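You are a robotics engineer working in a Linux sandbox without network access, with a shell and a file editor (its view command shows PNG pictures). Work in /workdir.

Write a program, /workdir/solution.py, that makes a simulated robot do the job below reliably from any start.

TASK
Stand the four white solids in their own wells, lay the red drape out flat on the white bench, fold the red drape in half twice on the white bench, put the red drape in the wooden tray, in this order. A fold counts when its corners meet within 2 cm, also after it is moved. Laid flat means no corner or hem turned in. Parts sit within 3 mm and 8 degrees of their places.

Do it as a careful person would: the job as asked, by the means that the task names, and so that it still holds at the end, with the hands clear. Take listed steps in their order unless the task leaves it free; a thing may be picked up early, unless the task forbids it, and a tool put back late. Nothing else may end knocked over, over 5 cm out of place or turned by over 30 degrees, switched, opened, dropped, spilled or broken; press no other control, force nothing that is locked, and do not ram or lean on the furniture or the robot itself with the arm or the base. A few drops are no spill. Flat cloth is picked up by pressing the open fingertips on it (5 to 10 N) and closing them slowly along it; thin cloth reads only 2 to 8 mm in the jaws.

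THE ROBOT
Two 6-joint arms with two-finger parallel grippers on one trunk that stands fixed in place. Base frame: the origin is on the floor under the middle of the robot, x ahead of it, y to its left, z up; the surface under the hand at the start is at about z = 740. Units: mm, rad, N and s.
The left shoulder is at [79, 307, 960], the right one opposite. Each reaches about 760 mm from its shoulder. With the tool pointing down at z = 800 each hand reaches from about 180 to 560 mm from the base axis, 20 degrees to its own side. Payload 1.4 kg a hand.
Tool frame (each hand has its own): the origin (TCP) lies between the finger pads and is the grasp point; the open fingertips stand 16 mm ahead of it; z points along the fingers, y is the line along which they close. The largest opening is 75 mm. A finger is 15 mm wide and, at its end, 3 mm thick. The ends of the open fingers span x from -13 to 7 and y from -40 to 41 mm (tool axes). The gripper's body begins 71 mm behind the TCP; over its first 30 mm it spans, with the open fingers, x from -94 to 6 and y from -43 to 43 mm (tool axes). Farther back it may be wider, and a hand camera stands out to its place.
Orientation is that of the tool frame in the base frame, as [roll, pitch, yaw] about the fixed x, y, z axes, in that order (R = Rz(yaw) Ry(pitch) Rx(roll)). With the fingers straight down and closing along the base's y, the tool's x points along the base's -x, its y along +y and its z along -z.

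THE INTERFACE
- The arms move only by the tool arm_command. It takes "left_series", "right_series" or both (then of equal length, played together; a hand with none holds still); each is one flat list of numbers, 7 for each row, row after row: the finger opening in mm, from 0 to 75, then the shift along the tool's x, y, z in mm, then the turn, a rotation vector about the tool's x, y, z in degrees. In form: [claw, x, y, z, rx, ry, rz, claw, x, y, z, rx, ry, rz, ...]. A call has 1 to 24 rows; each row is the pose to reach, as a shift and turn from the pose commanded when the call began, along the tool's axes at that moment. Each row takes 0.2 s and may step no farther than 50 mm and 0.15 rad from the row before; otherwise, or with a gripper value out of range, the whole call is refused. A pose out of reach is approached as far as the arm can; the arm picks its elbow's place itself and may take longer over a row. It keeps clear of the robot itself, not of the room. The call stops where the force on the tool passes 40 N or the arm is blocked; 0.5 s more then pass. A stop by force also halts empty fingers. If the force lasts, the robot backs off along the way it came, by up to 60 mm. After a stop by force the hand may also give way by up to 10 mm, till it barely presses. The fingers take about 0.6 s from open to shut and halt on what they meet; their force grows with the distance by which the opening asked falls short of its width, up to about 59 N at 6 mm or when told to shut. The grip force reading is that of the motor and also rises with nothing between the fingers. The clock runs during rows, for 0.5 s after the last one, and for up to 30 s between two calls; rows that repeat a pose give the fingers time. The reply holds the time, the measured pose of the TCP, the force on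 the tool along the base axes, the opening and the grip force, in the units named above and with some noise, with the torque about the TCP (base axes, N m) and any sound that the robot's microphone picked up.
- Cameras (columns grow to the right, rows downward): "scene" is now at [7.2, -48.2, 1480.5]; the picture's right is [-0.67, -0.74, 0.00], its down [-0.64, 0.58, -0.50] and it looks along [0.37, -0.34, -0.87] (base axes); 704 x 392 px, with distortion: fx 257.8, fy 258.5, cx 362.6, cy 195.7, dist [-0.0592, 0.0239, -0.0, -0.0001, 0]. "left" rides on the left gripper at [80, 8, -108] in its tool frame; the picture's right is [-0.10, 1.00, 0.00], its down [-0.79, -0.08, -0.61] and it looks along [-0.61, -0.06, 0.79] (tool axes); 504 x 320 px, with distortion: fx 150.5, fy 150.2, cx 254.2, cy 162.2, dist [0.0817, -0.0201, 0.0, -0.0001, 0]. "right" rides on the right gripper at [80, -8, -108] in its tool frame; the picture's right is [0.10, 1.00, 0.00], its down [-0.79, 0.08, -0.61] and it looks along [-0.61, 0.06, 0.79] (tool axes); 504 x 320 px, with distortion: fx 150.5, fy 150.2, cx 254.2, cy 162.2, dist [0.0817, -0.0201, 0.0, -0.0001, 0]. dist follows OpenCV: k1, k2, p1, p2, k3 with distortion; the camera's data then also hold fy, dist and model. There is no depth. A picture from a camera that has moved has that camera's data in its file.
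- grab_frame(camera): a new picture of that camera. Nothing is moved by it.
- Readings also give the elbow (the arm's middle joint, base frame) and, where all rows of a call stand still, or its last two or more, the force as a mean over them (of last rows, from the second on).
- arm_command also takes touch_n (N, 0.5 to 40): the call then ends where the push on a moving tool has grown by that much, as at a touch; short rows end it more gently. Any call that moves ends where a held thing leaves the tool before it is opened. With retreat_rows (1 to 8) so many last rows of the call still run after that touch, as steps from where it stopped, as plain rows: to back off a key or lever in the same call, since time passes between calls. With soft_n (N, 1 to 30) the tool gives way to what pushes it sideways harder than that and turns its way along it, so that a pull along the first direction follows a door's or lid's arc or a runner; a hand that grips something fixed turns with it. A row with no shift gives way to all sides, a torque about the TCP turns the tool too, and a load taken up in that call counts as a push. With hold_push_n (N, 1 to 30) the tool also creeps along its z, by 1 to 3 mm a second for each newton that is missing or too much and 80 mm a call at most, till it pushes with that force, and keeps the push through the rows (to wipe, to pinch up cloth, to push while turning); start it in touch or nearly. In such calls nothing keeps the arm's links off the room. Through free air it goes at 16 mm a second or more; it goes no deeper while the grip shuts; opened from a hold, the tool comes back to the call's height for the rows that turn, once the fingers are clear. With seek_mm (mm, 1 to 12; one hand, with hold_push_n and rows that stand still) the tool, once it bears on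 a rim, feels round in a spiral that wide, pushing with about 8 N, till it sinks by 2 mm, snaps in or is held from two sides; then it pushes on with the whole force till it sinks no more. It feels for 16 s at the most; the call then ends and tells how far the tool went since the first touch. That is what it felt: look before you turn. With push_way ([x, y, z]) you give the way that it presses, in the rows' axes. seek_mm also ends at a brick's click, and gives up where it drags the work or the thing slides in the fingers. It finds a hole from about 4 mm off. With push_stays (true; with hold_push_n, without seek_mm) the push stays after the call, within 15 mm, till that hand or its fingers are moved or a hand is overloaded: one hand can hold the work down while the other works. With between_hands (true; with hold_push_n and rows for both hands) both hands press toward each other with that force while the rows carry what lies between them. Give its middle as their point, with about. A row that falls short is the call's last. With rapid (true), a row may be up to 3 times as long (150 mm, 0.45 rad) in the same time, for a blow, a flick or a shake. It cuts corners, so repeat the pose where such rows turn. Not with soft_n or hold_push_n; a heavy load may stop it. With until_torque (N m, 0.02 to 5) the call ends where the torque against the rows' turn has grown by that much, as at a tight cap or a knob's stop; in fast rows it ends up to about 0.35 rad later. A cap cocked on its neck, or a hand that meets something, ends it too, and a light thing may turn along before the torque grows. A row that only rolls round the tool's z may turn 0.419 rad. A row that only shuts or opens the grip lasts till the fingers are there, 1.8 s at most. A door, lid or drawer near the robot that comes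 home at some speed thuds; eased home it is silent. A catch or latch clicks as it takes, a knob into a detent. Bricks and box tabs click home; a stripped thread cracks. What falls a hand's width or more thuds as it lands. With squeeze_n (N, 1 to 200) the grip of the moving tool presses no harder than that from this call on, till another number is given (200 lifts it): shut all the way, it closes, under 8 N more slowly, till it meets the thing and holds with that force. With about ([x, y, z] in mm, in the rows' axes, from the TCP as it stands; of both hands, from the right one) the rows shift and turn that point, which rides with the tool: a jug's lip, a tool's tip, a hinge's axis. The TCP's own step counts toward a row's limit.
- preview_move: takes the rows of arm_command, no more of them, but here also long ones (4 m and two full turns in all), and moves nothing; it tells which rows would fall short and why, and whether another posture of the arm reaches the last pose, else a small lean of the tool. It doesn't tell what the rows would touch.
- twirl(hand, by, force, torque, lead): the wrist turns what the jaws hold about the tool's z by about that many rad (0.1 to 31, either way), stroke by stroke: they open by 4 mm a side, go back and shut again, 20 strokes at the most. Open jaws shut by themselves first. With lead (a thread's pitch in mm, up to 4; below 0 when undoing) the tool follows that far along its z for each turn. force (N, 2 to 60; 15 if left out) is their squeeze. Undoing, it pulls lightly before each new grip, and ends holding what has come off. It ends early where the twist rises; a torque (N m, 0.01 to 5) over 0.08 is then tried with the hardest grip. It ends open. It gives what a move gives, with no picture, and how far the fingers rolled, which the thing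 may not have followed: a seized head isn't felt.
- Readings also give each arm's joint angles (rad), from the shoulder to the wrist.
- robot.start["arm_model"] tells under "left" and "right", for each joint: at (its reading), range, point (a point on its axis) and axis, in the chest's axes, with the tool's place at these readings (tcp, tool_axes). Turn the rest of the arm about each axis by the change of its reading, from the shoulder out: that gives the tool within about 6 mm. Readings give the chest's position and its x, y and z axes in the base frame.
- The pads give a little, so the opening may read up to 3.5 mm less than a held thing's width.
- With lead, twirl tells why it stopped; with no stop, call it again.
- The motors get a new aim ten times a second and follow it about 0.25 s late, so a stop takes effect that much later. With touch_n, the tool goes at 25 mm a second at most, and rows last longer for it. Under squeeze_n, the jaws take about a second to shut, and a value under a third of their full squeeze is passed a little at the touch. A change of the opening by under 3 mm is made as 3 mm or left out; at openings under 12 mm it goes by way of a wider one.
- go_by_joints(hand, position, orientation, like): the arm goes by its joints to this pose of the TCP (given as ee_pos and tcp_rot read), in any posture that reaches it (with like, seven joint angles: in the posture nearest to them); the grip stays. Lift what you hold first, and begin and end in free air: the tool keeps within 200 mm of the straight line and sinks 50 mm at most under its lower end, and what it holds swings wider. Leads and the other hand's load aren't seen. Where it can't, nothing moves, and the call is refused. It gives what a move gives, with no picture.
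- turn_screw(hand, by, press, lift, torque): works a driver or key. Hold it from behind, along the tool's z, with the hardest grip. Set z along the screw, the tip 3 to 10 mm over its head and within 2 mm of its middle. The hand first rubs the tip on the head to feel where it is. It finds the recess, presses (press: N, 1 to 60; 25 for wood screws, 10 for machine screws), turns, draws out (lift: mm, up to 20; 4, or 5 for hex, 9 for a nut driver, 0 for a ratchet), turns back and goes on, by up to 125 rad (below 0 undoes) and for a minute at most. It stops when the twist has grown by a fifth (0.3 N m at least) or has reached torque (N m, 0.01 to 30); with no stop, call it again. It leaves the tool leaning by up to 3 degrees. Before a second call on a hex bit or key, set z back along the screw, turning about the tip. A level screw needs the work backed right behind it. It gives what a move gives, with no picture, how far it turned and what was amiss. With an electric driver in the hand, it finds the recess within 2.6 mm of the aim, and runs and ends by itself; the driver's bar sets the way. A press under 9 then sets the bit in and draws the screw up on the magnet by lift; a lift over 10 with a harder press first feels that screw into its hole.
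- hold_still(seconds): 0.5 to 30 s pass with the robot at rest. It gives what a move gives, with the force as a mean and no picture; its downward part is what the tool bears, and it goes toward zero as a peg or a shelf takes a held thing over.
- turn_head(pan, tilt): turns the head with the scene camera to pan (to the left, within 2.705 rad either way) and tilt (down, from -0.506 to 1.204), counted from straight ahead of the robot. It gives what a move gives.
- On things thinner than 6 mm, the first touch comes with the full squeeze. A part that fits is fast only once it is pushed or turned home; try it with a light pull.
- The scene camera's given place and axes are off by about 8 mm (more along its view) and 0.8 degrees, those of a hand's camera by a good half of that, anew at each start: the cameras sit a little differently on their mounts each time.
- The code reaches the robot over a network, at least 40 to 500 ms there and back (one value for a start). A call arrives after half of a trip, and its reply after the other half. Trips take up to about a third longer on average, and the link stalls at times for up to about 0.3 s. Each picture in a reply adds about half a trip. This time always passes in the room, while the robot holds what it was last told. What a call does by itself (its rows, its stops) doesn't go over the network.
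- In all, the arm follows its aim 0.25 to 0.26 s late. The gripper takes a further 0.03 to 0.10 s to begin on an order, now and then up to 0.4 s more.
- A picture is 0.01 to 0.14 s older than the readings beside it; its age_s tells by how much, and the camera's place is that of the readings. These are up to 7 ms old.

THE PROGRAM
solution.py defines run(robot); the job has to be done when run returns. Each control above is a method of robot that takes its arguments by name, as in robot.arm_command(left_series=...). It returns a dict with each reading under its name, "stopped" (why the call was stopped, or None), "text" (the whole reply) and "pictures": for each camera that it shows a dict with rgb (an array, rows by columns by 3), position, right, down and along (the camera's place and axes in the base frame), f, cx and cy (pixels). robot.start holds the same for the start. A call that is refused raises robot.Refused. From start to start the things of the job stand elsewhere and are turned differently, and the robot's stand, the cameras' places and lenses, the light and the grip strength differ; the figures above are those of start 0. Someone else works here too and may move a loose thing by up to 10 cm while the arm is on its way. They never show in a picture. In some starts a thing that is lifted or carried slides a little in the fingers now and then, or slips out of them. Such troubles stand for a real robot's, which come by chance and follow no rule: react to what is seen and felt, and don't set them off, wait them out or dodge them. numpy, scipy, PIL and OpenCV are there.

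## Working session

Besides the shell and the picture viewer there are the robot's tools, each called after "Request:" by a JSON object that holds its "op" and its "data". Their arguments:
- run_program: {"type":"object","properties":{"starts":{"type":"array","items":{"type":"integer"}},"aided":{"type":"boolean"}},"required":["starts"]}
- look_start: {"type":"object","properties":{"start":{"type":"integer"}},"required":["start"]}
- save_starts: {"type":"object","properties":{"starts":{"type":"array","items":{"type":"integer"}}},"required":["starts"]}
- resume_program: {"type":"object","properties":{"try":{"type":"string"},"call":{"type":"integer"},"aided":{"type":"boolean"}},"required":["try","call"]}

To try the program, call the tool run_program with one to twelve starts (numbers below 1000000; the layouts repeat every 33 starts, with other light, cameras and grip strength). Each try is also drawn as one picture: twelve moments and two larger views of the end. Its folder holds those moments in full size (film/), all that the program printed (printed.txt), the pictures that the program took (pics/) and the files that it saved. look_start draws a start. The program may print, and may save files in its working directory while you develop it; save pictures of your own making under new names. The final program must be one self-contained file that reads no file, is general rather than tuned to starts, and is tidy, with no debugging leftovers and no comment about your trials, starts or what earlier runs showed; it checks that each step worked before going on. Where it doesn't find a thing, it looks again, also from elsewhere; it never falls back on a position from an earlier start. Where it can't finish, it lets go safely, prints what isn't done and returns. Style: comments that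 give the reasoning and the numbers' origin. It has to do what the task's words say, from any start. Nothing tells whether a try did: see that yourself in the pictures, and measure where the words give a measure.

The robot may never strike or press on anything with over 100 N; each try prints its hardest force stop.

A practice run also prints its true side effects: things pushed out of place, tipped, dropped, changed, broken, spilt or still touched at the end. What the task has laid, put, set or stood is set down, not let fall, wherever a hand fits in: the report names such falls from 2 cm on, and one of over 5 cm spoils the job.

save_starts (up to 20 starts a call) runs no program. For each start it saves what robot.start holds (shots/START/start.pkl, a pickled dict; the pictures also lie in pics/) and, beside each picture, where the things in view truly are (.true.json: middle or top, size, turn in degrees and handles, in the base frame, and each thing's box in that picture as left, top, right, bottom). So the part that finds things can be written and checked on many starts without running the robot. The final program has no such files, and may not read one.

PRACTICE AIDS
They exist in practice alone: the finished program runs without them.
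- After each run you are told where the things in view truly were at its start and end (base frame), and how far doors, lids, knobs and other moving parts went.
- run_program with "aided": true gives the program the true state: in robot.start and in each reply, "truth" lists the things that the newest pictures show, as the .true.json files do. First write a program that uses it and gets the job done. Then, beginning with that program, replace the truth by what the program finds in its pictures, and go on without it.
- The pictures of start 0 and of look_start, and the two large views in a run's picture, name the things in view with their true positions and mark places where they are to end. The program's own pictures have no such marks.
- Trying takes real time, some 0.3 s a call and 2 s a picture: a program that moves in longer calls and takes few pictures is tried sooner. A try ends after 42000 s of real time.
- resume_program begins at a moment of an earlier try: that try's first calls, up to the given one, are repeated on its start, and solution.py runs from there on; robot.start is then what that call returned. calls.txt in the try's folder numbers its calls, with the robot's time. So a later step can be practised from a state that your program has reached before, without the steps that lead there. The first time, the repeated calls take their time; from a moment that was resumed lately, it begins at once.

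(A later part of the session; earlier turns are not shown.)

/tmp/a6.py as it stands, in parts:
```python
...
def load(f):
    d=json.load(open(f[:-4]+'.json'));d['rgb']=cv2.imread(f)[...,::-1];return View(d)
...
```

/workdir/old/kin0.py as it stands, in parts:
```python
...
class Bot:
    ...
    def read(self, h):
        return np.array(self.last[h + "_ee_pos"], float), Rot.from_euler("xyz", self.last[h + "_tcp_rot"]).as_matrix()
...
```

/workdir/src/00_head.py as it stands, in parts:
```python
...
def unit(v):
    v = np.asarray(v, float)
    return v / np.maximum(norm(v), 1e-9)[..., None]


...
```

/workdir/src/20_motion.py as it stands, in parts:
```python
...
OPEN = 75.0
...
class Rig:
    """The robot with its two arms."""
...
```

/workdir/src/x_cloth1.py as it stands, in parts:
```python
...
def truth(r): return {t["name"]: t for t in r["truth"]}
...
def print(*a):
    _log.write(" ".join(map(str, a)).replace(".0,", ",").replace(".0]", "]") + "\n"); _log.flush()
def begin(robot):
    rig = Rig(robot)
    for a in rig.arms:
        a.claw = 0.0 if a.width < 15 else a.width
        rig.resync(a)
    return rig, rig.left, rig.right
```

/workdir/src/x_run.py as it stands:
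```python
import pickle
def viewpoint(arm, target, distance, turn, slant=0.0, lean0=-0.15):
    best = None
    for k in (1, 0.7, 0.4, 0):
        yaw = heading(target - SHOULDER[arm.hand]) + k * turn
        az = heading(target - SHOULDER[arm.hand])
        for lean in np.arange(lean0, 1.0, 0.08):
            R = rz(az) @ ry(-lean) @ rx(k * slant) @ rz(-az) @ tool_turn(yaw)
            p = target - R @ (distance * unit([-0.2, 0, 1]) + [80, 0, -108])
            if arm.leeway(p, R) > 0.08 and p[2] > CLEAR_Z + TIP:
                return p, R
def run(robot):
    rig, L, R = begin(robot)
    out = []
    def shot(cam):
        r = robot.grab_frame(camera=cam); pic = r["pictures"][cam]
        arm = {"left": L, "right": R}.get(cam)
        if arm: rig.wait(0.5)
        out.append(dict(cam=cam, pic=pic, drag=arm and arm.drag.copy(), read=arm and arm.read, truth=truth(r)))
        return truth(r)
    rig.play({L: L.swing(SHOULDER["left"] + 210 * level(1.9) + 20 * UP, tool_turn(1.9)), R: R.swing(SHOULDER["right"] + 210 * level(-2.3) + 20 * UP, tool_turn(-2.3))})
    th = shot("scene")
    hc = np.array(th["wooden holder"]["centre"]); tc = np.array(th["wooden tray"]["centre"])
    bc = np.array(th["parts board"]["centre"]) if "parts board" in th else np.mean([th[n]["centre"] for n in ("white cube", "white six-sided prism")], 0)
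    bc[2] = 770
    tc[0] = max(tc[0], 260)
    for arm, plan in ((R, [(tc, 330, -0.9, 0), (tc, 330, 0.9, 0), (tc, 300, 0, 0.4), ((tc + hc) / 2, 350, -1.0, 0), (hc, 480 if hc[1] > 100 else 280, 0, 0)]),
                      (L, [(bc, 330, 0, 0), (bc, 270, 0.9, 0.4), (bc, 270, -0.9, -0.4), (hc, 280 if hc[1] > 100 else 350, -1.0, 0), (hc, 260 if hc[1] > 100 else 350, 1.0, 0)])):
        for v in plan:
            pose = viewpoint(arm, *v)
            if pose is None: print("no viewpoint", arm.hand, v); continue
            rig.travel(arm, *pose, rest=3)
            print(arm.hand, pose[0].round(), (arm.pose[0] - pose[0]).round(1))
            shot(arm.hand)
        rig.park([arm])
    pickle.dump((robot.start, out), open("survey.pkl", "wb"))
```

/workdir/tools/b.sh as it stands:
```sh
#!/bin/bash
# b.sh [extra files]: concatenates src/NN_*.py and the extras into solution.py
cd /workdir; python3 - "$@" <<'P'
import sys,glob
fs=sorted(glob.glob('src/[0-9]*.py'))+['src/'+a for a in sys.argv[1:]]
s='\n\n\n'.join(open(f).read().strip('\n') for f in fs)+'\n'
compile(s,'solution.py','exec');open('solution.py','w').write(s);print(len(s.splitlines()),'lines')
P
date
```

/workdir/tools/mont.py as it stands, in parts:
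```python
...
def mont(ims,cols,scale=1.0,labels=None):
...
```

View /workdir/v/a.png

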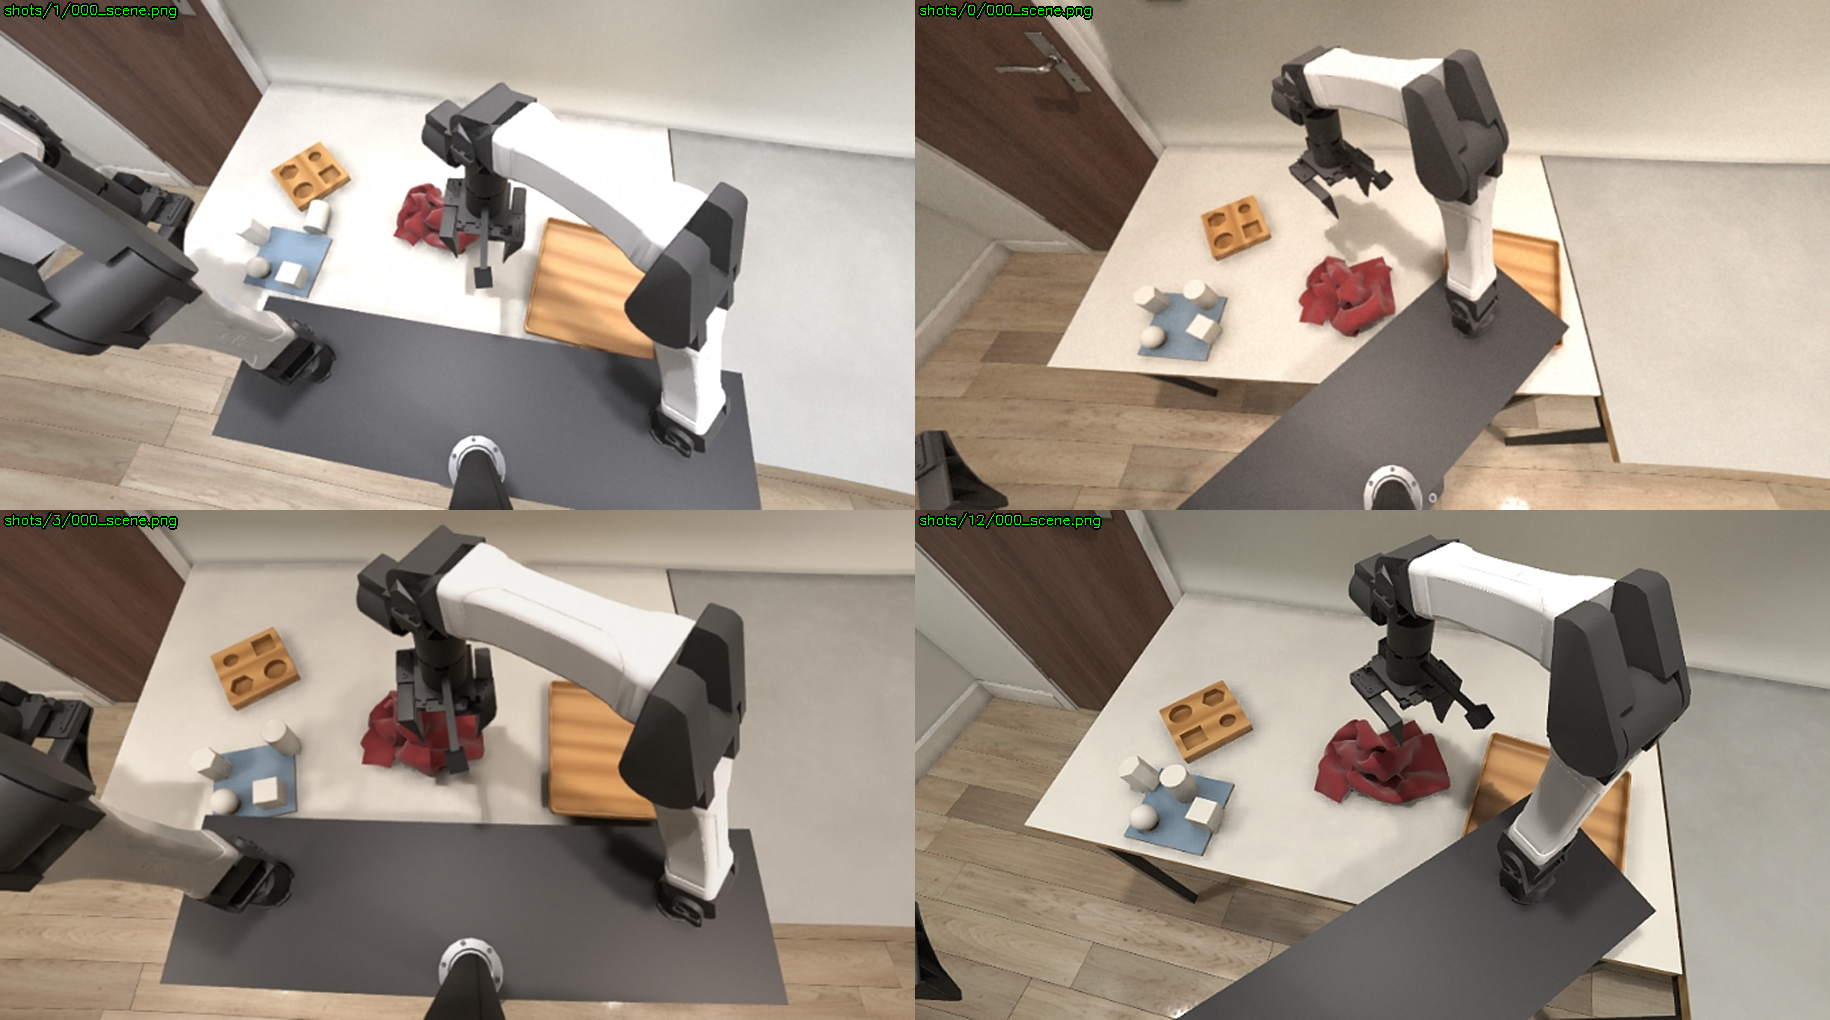

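```bash
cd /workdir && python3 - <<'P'
s=open('src/x_cloth1.py').read()
s=s.replace("a.claw = 0.0 if a.width < 15 else a.width","a.claw = 0.0 if a.width < 15 else min(a.width, OPEN)")
open('src/x_cloth1.py','w').write(s)
s=open('src/x_run.py').read()
s=s.replace("def run(robot):\n    rig, L, R = begin(robot)","def run(robot):\n    try: main(robot)\n    except Exception:\n        import traceback; print(traceback.format_exc())\ndef main(robot):\n    rig = Rig(robot); L, R = rig.arms")
s=s.replace('th = shot("scene")','th = {**truth(robot.start), **shot("scene")}').replace('th["wooden tray"]["centre"]','th["drape tray"]["top"]')
s=s.replace("unit([-0.2, 0, 1])","unit([-0.27, 0, 1])").replace("lean0=-0.15","lean0=-0.05")
open('src/x_run.py','w').write(s)
P
tools/b.sh x_cloth1.py x_run.py; cat shots/1/pics/000_left.json; python3 -c "
import pickle;d=pickle.load(open('shots/1/start.pkl','rb'));print({k:v for k,v in d['pictures']['left'].items() if k!='rgb'})"
```

```text
427 lines
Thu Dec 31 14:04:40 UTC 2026
{"position": [78.0, 542.9, 1106.5], "right": [0.0889, 0.996, -0.0008], "down": [0.7929, -0.0703, 0.6053], "along": [0.6028, -0.0545, -0.796], "f": 150.5, "cx": 254.2, "cy": 162.2, "fy": 150.2, "dist": [0.0817, -0.0201, 0.0, -0.0001, 0], "model": "radial", "age_s": 0.102}{'position': array([  78. ,  542.9, 1106.5]), 'right': array([ 8.89e-02,  9.96e-01, -8.00e-04]), 'down': array([ 0.7929, -0.0703,  0.6053]), 'along': array([ 0.6028, -0.0545, -0.796 ]), 'f': 150.5, 'cx': 254.2, 'cy': 162.2, 'fy': 150.2, 'dist': array([ 0.0817, -0.0201,  0.    , -0.0001,  0.    ]), 'model': 'radial', 'age_s': 0.102}
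```

Request:
{"op": "run_program", "data": {"starts": [0,1,2,9,11,17,18,27,32], "aided": true}}

```text
start 0: the program ran to its end; ended at 6 s after 2 calls; force stops 0; side effects: none; picture: runs/013_start0/film.png
truly, at the start (base frame, mm): wooden holder middle [661.0, -84.0, 752.0], turned -14.0 degrees; white cube middle [446.0, 107.0, 770.0], turned -65.0 degrees; white cylinder middle [517.0, 72.0, 783.0], turned -159.0 degrees; white six-sided prism middle [587.0, 165.0, 779.0], turned -21.0 degrees; white ball middle [507.0, 202.0, 774.0], turned -136.0 degrees; red drape middle [317.0, -185.0, 758.0], its own corners [[366.0, -192.0, 741.0], [332.0, -60.0, 741.0], [288.0, -206.0, 748.0], [332.0, -317.0, 741.0]], 23% lying open; white bench top [450.0, -252.0, 740.0], turned 45.0 degrees; parts board middle [504.0, 144.0, 747.0], turned -136.0 degrees; wooden tray middle [86.0, -474.0, 754.0], turned -145.0 degrees
truly, at the end (base frame, mm): wooden holder middle [661.0, -84.0, 752.0], turned -14.0 degrees; white cube middle [446.0, 107.0, 770.0], turned -65.0 degrees; white cylinder middle [517.0, 72.0, 783.0], turned -159.0 degrees; white six-sided prism middle [587.0, 165.0, 779.0], turned -21.0 degrees; white ball middle [507.0, 202.0, 774.0], turned -136.0 degrees; red drape middle [317.0, -185.0, 758.0], its own corners [[366.0, -192.0, 741.0], [332.0, -60.0, 741.0], [288.0, -206.0, 748.0], [332.0, -317.0, 741.0]], 23% lying open; white bench top [450.0, -252.0, 740.0], turned 45.0 degrees; drape tray top [86.0, -474.0, 745.0], turned -145.0 degrees; wooden tray middle [86.0, -474.0, 754.0], turned -145.0 degrees

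start 1: the program ran to its end; ended at 71 s after 36 calls; force stops 0; side effects: none; picture: runs/013_start1/film.png
truly, at the start (base frame, mm): wooden holder middle [511.0, 524.0, 752.0], turned 50.0 degrees; white cube middle [234.0, 455.0, 770.0], turned -93.0 degrees; white cylinder middle [388.0, 456.0, 764.0], turned -86.0 degrees; white six-sided prism middle [321.0, 588.0, 776.0], turned -102.0 degrees; white ball middle [238.0, 539.0, 774.0], turned -93.0 degrees; red drape middle [443.0, 166.0, 758.0], its own corners [[483.0, 195.0, 740.0], [377.0, 268.0, 745.0], [440.0, 133.0, 741.0], [558.0, 116.0, 741.0]], 23% lying open; drape tray top [326.0, -211.0, 745.0], turned -95.0 degrees; parts board middle [276.0, 494.0, 747.0], turned -93.0 degrees; wooden tray middle [326.0, -211.0, 754.0], turned -95.0 degrees
truly, at the end (base frame, mm): wooden holder middle [511.0, 524.0, 752.0], turned 50.0 degrees; white cube middle [234.0, 455.0, 770.0], turned -93.0 degrees; white cylinder middle [388.0, 456.0, 764.0], turned -86.0 degrees; white six-sided prism middle [321.0, 588.0, 776.0], turned -102.0 degrees; white ball middle [238.0, 539.0, 774.0], turned -93.0 degrees; red drape middle [443.0, 166.0, 758.0], its own corners [[483.0, 195.0, 740.0], [377.0, 268.0, 745.0], [440.0, 133.0, 741.0], [558.0, 116.0, 741.0]], 23% lying open; drape tray top [326.0, -211.0, 745.0], turned -95.0 degrees; parts board middle [276.0, 494.0, 747.0], turned -93.0 degrees

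start 2: the program ran to its end; ended at 63 s after 34 calls; force stops 0; side effects: none; picture: runs/013_start2/film.png
truly, at the start (base frame, mm): wooden holder middle [477.0, 643.0, 752.0], turned 172.0 degrees; white cube middle [232.0, 491.0, 770.0], turned -103.0 degrees; white cylinder middle [347.0, 537.0, 780.0], turned -168.0 degrees; white six-sided prism middle [307.0, 627.0, 776.0], turned 104.0 degrees; white ball middle [220.0, 584.0, 774.0], turned -98.0 degrees; red drape middle [452.0, 211.0, 764.0], its own corners [[482.0, 237.0, 741.0], [381.0, 309.0, 741.0], [442.0, 174.0, 742.0], [541.0, 133.0, 741.0]], 22% lying open; white bench top [496.0, 240.0, 740.0], turned 90.0 degrees; drape tray top [363.0, -4.0, 745.0], turned -81.0 degrees; wooden tray middle [363.0, -4.0, 754.0], turned -81.0 degrees; parts board middle [254.0, 537.0, 747.0], turned -98.0 degrees
truly, at the end (base frame, mm): wooden holder middle [477.0, 643.0, 752.0], turned 172.0 degrees; white cube middle [232.0, 491.0, 770.0], turned -103.0 degrees; white cylinder middle [347.0, 537.0, 780.0], turned -168.0 degrees; white six-sided prism middle [307.0, 627.0, 776.0], turned 104.0 degrees; white ball middle [220.0, 584.0, 774.0], turned -98.0 degrees; red drape middle [452.0, 211.0, 764.0], its own corners [[482.0, 237.0, 741.0], [381.0, 309.0, 741.0], [442.0, 174.0, 742.0], [541.0, 133.0, 741.0]], 22% lying open; white bench top [496.0, 240.0, 740.0], turned 90.0 degrees; drape tray top [363.0, -4.0, 745.0], turned -81.0 degrees; parts board middle [254.0, 537.0, 747.0], turned -98.0 degrees

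start 9: the program ran to its end; ended at 78 s after 37 calls; force stops 0; side effects: none; picture: runs/013_start9/film.png
truly, at the start (base frame, mm): wooden holder middle [477.0, 417.0, 752.0], turned -177.0 degrees; white cube middle [301.0, 442.0, 770.0], turned -180.0 degrees; white cylinder middle [270.0, 332.0, 764.0], turned 174.0 degrees; white six-sided prism middle [282.0, 503.0, 779.0], turned -89.0 degrees; white ball middle [202.0, 502.0, 774.0], turned -89.0 degrees; red drape middle [388.0, 149.0, 761.0], its own corners [[428.0, 183.0, 741.0], [303.0, 241.0, 741.0], [376.0, 89.0, 741.0], [492.0, 74.0, 741.0]], 22% lying open; white bench top [496.0, 140.0, 740.0], turned 90.0 degrees; drape tray top [376.0, -105.0, 745.0], turned -85.0 degrees; wooden tray middle [376.0, -105.0, 754.0], turned -85.0 degrees; parts board middle [242.0, 460.0, 747.0], turned -89.0 degrees
truly, at the end (base frame, mm): wooden holder middle [477.0, 417.0, 752.0], turned -177.0 degrees; white cube middle [301.0, 442.0, 770.0], turned -180.0 degrees; white cylinder middle [270.0, 332.0, 764.0], turned 174.0 degrees; white six-sided prism middle [282.0, 503.0, 779.0], turned -89.0 degrees; white ball middle [202.0, 502.0, 774.0], turned -89.0 degrees; red drape middle [388.0, 149.0, 761.0], its own corners [[428.0, 183.0, 741.0], [303.0, 241.0, 741.0], [376.0, 89.0, 741.0], [492.0, 74.0, 741.0]], 22% lying open; white bench top [496.0, 140.0, 740.0], turned 90.0 degrees; drape tray top [376.0, -105.0, 745.0], turned -85.0 degrees; parts board middle [242.0, 460.0, 747.0], turned -89.0 degrees

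start 11: the program ran to its end; ended at 78 s after 36 calls; force stops 0; side effects: none; picture: runs/013_start11/film.png
truly, at the start (base frame, mm): wooden holder middle [488.0, 548.0, 752.0], turned -85.0 degrees; white cube middle [242.0, 462.0, 768.0], turned -160.0 degrees; white cylinder middle [314.0, 492.0, 783.0], turned -144.0 degrees; white six-sided prism middle [353.0, 572.0, 776.0], turned 12.0 degrees; white ball middle [222.0, 594.0, 774.0], turned -88.0 degrees; red drape middle [423.0, 275.0, 759.0], its own corners [[461.0, 298.0, 740.0], [354.0, 370.0, 741.0], [413.0, 244.0, 743.0], [533.0, 193.0, 741.0]], 21% lying open; white bench top [496.0, 240.0, 740.0], turned 90.0 degrees; drape tray top [355.0, -187.0, 745.0], turned -96.0 degrees; parts board middle [263.0, 554.0, 747.0], turned -88.0 degrees; wooden tray middle [355.0, -187.0, 754.0], turned -96.0 degrees
truly, at the end (base frame, mm): wooden holder middle [488.0, 548.0, 752.0], turned -85.0 degrees; white cube middle [242.0, 462.0, 768.0], turned -160.0 degrees; white cylinder middle [314.0, 492.0, 783.0], turned -144.0 degrees; white six-sided prism middle [353.0, 572.0, 776.0], turned 12.0 degrees; white ball middle [222.0, 594.0, 774.0], turned -88.0 degrees; red drape middle [423.0, 275.0, 759.0], its own corners [[461.0, 298.0, 740.0], [354.0, 370.0, 741.0], [413.0, 244.0, 743.0], [533.0, 193.0, 741.0]], 21% lying open; white bench top [496.0, 240.0, 740.0], turned 90.0 degrees; drape tray top [355.0, -187.0, 745.0], turned -96.0 degrees; parts board middle [263.0, 554.0, 747.0], turned -88.0 degrees

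start 17: the program ran to its end; ended at 82 s after 36 calls; force stops 0; side effects: none; picture: runs/013_start17/film.png
truly, at the start (base frame, mm): wooden holder middle [519.0, 490.0, 752.0], turned -80.0 degrees; white cube middle [237.0, 444.0, 770.0], turned -16.0 degrees; white cylinder middle [310.0, 382.0, 780.0], turned -139.0 degrees; white six-sided prism middle [355.0, 456.0, 776.0], turned 164.0 degrees; white ball middle [346.0, 527.0, 772.0], turned -108.0 degrees; red drape middle [449.0, 74.0, 763.0], its own corners [[497.0, 111.0, 741.0], [377.0, 179.0, 741.0], [445.0, 47.0, 747.0], [540.0, -10.0, 751.0]], 21% lying open; white bench top [496.0, 140.0, 740.0], turned 90.0 degrees; drape tray top [364.0, -207.0, 745.0], turned -72.0 degrees; parts board middle [268.0, 490.0, 747.0], turned -102.0 degrees; wooden tray middle [364.0, -207.0, 754.0], turned -72.0 degrees
truly, at the end (base frame, mm): wooden holder middle [519.0, 490.0, 752.0], turned -80.0 degrees; white cube middle [237.0, 444.0, 770.0], turned -16.0 degrees; white cylinder middle [310.0, 382.0, 780.0], turned -139.0 degrees; white six-sided prism middle [355.0, 456.0, 776.0], turned 164.0 degrees; white ball middle [346.0, 527.0, 772.0], turned -108.0 degrees; red drape middle [449.0, 74.0, 763.0], its own corners [[497.0, 111.0, 741.0], [377.0, 179.0, 741.0], [445.0, 47.0, 747.0], [540.0, -10.0, 751.0]], 21% lying open; white bench top [496.0, 140.0, 740.0], turned 90.0 degrees; drape tray top [364.0, -207.0, 745.0], turned -72.0 degrees; parts board middle [268.0, 490.0, 747.0], turned -102.0 degrees

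start 18: the program ran to its end; ended at 69 s after 36 calls; force stops 0; side effects: none; picture: runs/013_start18/film.png
truly, at the start (base frame, mm): wooden holder middle [511.0, 462.0, 752.0], turned -76.0 degrees; white cube middle [238.0, 426.0, 770.0], turned -97.0 degrees; white cylinder middle [315.0, 430.0, 783.0], turned 41.0 degrees; white six-sided prism middle [346.0, 511.0, 779.0], turned 51.0 degrees; white ball middle [191.0, 599.0, 764.0], turned 53.0 degrees; red drape middle [382.0, 139.0, 759.0], its own corners [[387.0, 181.0, 741.0], [291.0, 236.0, 741.0], [379.0, 73.0, 742.0], [488.0, 47.0, 741.0]], 22% lying open; white bench top [496.0, 190.0, 740.0], turned 90.0 degrees; drape tray top [371.0, -126.0, 745.0], turned -88.0 degrees; wooden tray middle [371.0, -126.0, 754.0], turned -88.0 degrees; parts board middle [282.0, 463.0, 747.0], turned -97.0 degrees
truly, at the end (base frame, mm): wooden holder middle [511.0, 462.0, 752.0], turned -76.0 degrees; white cube middle [238.0, 426.0, 770.0], turned -97.0 degrees; white cylinder middle [315.0, 430.0, 783.0], turned 41.0 degrees; white six-sided prism middle [346.0, 511.0, 779.0], turned 51.0 degrees; white ball middle [191.0, 599.0, 764.0], turned 53.0 degrees; red drape middle [382.0, 139.0, 759.0], its own corners [[387.0, 181.0, 741.0], [291.0, 236.0, 741.0], [379.0, 73.0, 742.0], [488.0, 47.0, 741.0]], 22% lying open; white bench top [496.0, 190.0, 740.0], turned 90.0 degrees; drape tray top [371.0, -126.0, 745.0], turned -88.0 degrees; parts board middle [282.0, 463.0, 747.0], turned -97.0 degrees

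start 27: the program ran to its end; ended at 65 s after 34 calls; force stops 0; side effects: none; picture: runs/013_start27/film.png
truly, at the start (base frame, mm): wooden holder middle [492.0, 620.0, 752.0], turned -178.0 degrees; white cube middle [268.0, 480.0, 770.0], turned -72.0 degrees; white cylinder middle [348.0, 473.0, 783.0], turned -85.0 degrees; white six-sided prism middle [323.0, 639.0, 777.0], turned -28.0 degrees; white ball middle [223.0, 642.0, 764.0], turned -3.0 degrees; red drape middle [432.0, 277.0, 756.0], its own corners [[473.0, 303.0, 741.0], [373.0, 384.0, 742.0], [419.0, 252.0, 741.0], [554.0, 204.0, 741.0]], 24% lying open; white bench top [496.0, 240.0, 740.0], turned 90.0 degrees; drape tray top [358.0, -75.0, 745.0], turned -76.0 degrees; parts board middle [293.0, 532.0, 747.0], turned -72.0 degrees; wooden tray middle [358.0, -75.0, 754.0], turned -76.0 degrees
truly, at the end (base frame, mm): wooden holder middle [492.0, 620.0, 752.0], turned -178.0 degrees; white cube middle [268.0, 480.0, 770.0], turned -72.0 degrees; white cylinder middle [348.0, 473.0, 783.0], turned -85.0 degrees; white six-sided prism middle [323.0, 639.0, 777.0], turned -28.0 degrees; white ball middle [223.0, 642.0, 764.0], turned -3.0 degrees; red drape middle [432.0, 277.0, 756.0], its own corners [[473.0, 303.0, 741.0], [373.0, 384.0, 742.0], [419.0, 252.0, 741.0], [554.0, 204.0, 741.0]], 24% lying open; white bench top [496.0, 240.0, 740.0], turned 90.0 degrees; drape tray top [358.0, -75.0, 745.0], turned -76.0 degrees; parts board middle [293.0, 532.0, 747.0], turned -72.0 degrees

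start 32: the program ran to its end; ended at 71 s after 36 calls; force stops 0; side effects: none; picture: runs/013_start32/film.png
truly, at the start (base frame, mm): wooden holder middle [523.0, 378.0, 752.0], turned 64.0 degrees; white cube middle [263.0, 403.0, 770.0], turned -81.0 degrees; white cylinder middle [402.0, 421.0, 764.0], turned 93.0 degrees; white six-sided prism middle [287.0, 518.0, 779.0], turned -104.0 degrees; white ball middle [199.0, 544.0, 772.0], turned 17.0 degrees; red drape middle [367.0, 82.0, 761.0], its own corners [[396.0, 121.0, 741.0], [269.0, 160.0, 741.0], [385.0, 25.0, 741.0], [471.0, 37.0, 742.0]], 23% lying open; white bench top [496.0, 140.0, 740.0], turned 90.0 degrees; drape tray top [327.0, -269.0, 745.0], turned -89.0 degrees; parts board middle [273.0, 470.0, 747.0], turned -90.0 degrees; wooden tray middle [327.0, -269.0, 754.0], turned -89.0 degrees
truly, at the end (base frame, mm): wooden holder middle [523.0, 378.0, 752.0], turned 64.0 degrees; white cube middle [263.0, 403.0, 770.0], turned -81.0 degrees; white cylinder middle [402.0, 421.0, 764.0], turned 93.0 degrees; white six-sided prism middle [287.0, 518.0, 779.0], turned -104.0 degrees; white ball middle [199.0, 544.0, 772.0], turned 17.0 degrees; red drape middle [367.0, 82.0, 761.0], its own corners [[396.0, 121.0, 741.0], [269.0, 160.0, 741.0], [385.0, 25.0, 741.0], [471.0, 37.0, 742.0]], 23% lying open; white bench top [496.0, 140.0, 740.0], turned 90.0 degrees; drape tray top [327.0, -269.0, 745.0], turned -89.0 degrees; parts board middle [273.0, 470.0, 747.0], turned -90.0 degrees; wooden tray middle [327.0, -269.0, 754.0], turned -89.0 degrees
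```

```bash
cd /workdir && tail -3 runs/013_start0/log.txt; python3 - <<'P'
import pickle,sys,cv2
sys.path.insert(0,'tools');from mont import mont
ims=[];lab=[]
for s in (1,2,9,11,17):
    st,out=pickle.load(open(f'runs/013_start{s}/survey.pkl','rb'))
    L=[o for o in out if o['cam']=='left'];R=[o for o in out if o['cam']=='right']
    for o in L[:2]+L[3:4]+R[:1]: ims.append(o['pic']['rgb'][...,::-1]);lab.append(str(s))
cv2.imwrite('v/a.jpg',mont(ims,4,1,lab),[1,92])
P
```

```text
                                                                ~~^^^^^^^^^^^^^^
KeyError: 'drape tray'
```

View /workdir/v/a.jpg

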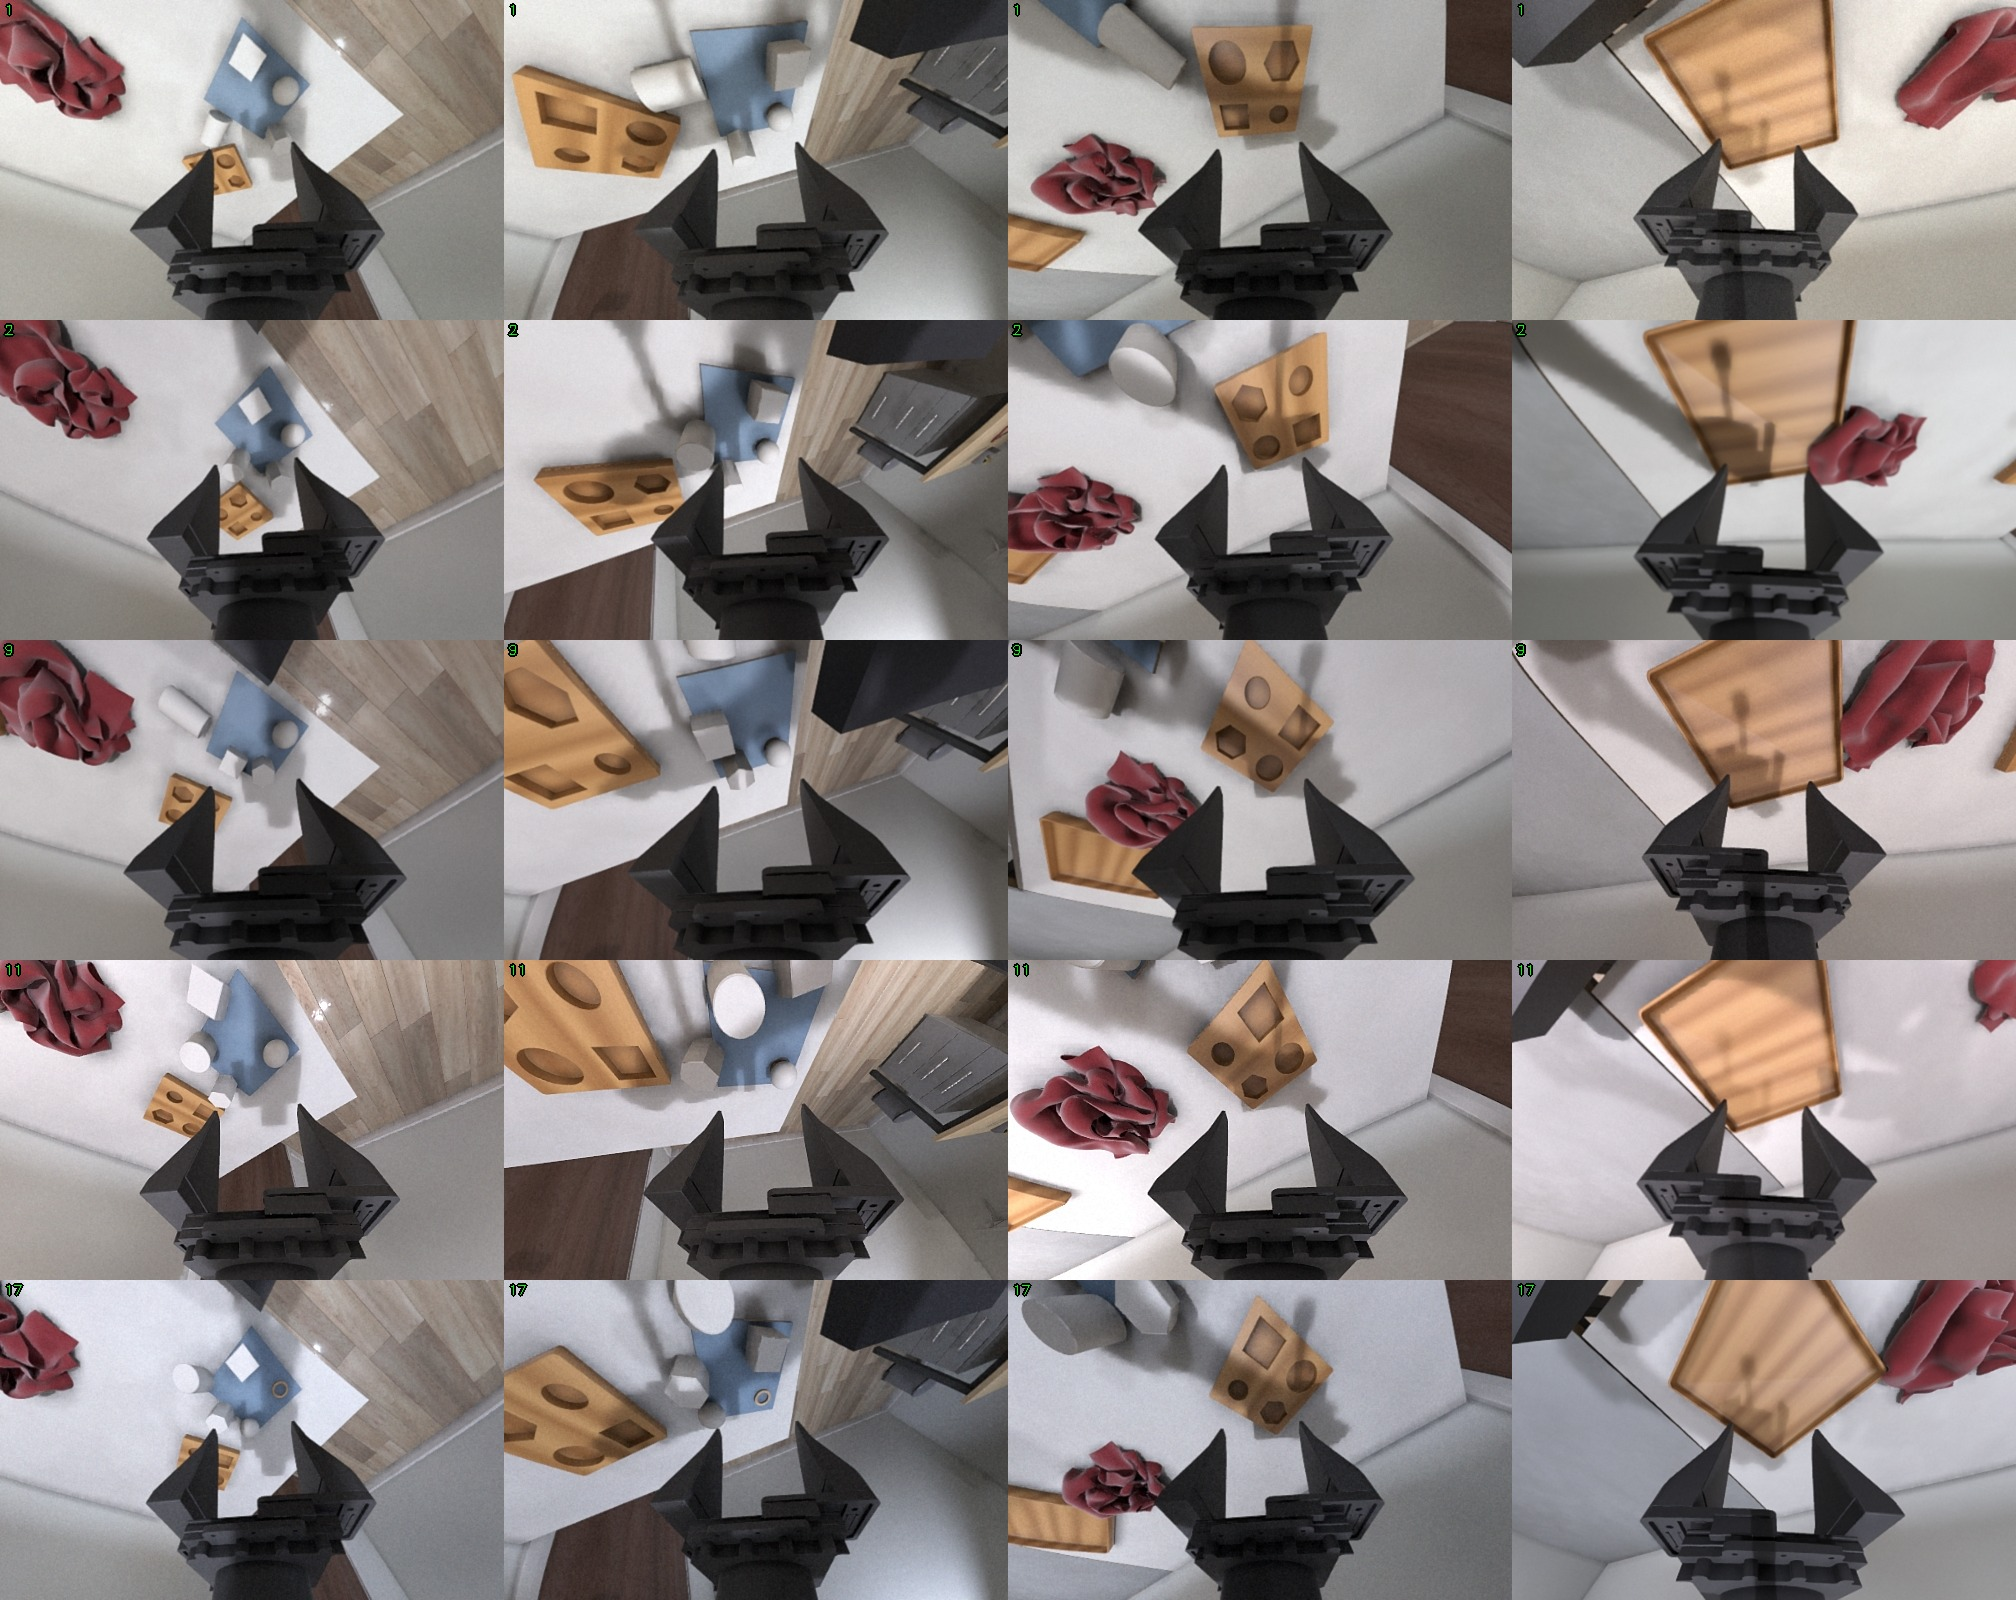

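```bash
cd /workdir && python3 - <<'P'
import pickle,sys,cv2,numpy as np
sys.path.insert(0,'tools');from mont import mont
ims=[]
st,out=pickle.load(open(f'runs/013_start11/survey.pkl','rb'))
L=[o['pic']['rgb'][...,::-1] for o in out if o['cam']=='left']
m=np.median(L,0);m=(255*np.clip(m/160,0,1)**0.8).astype(np.uint8)
a=cv2.resize(m[130:270,130:410],None,fx=5,fy=5,interpolation=cv2.INTER_CUBIC)
st,out=pickle.load(open(f'runs/013_start9/survey.pkl','rb'))
R=[o['pic']['rgb'][...,::-1] for o in out if o['cam']=='right']
b=cv2.resize(R[2][0:170,80:430],None,fx=4,fy=4,interpolation=cv2.INTER_CUBIC)
cv2.imwrite('v/a.jpg',np.vstack([a,b]),[1,92])
P
```

```text
(no output)
```

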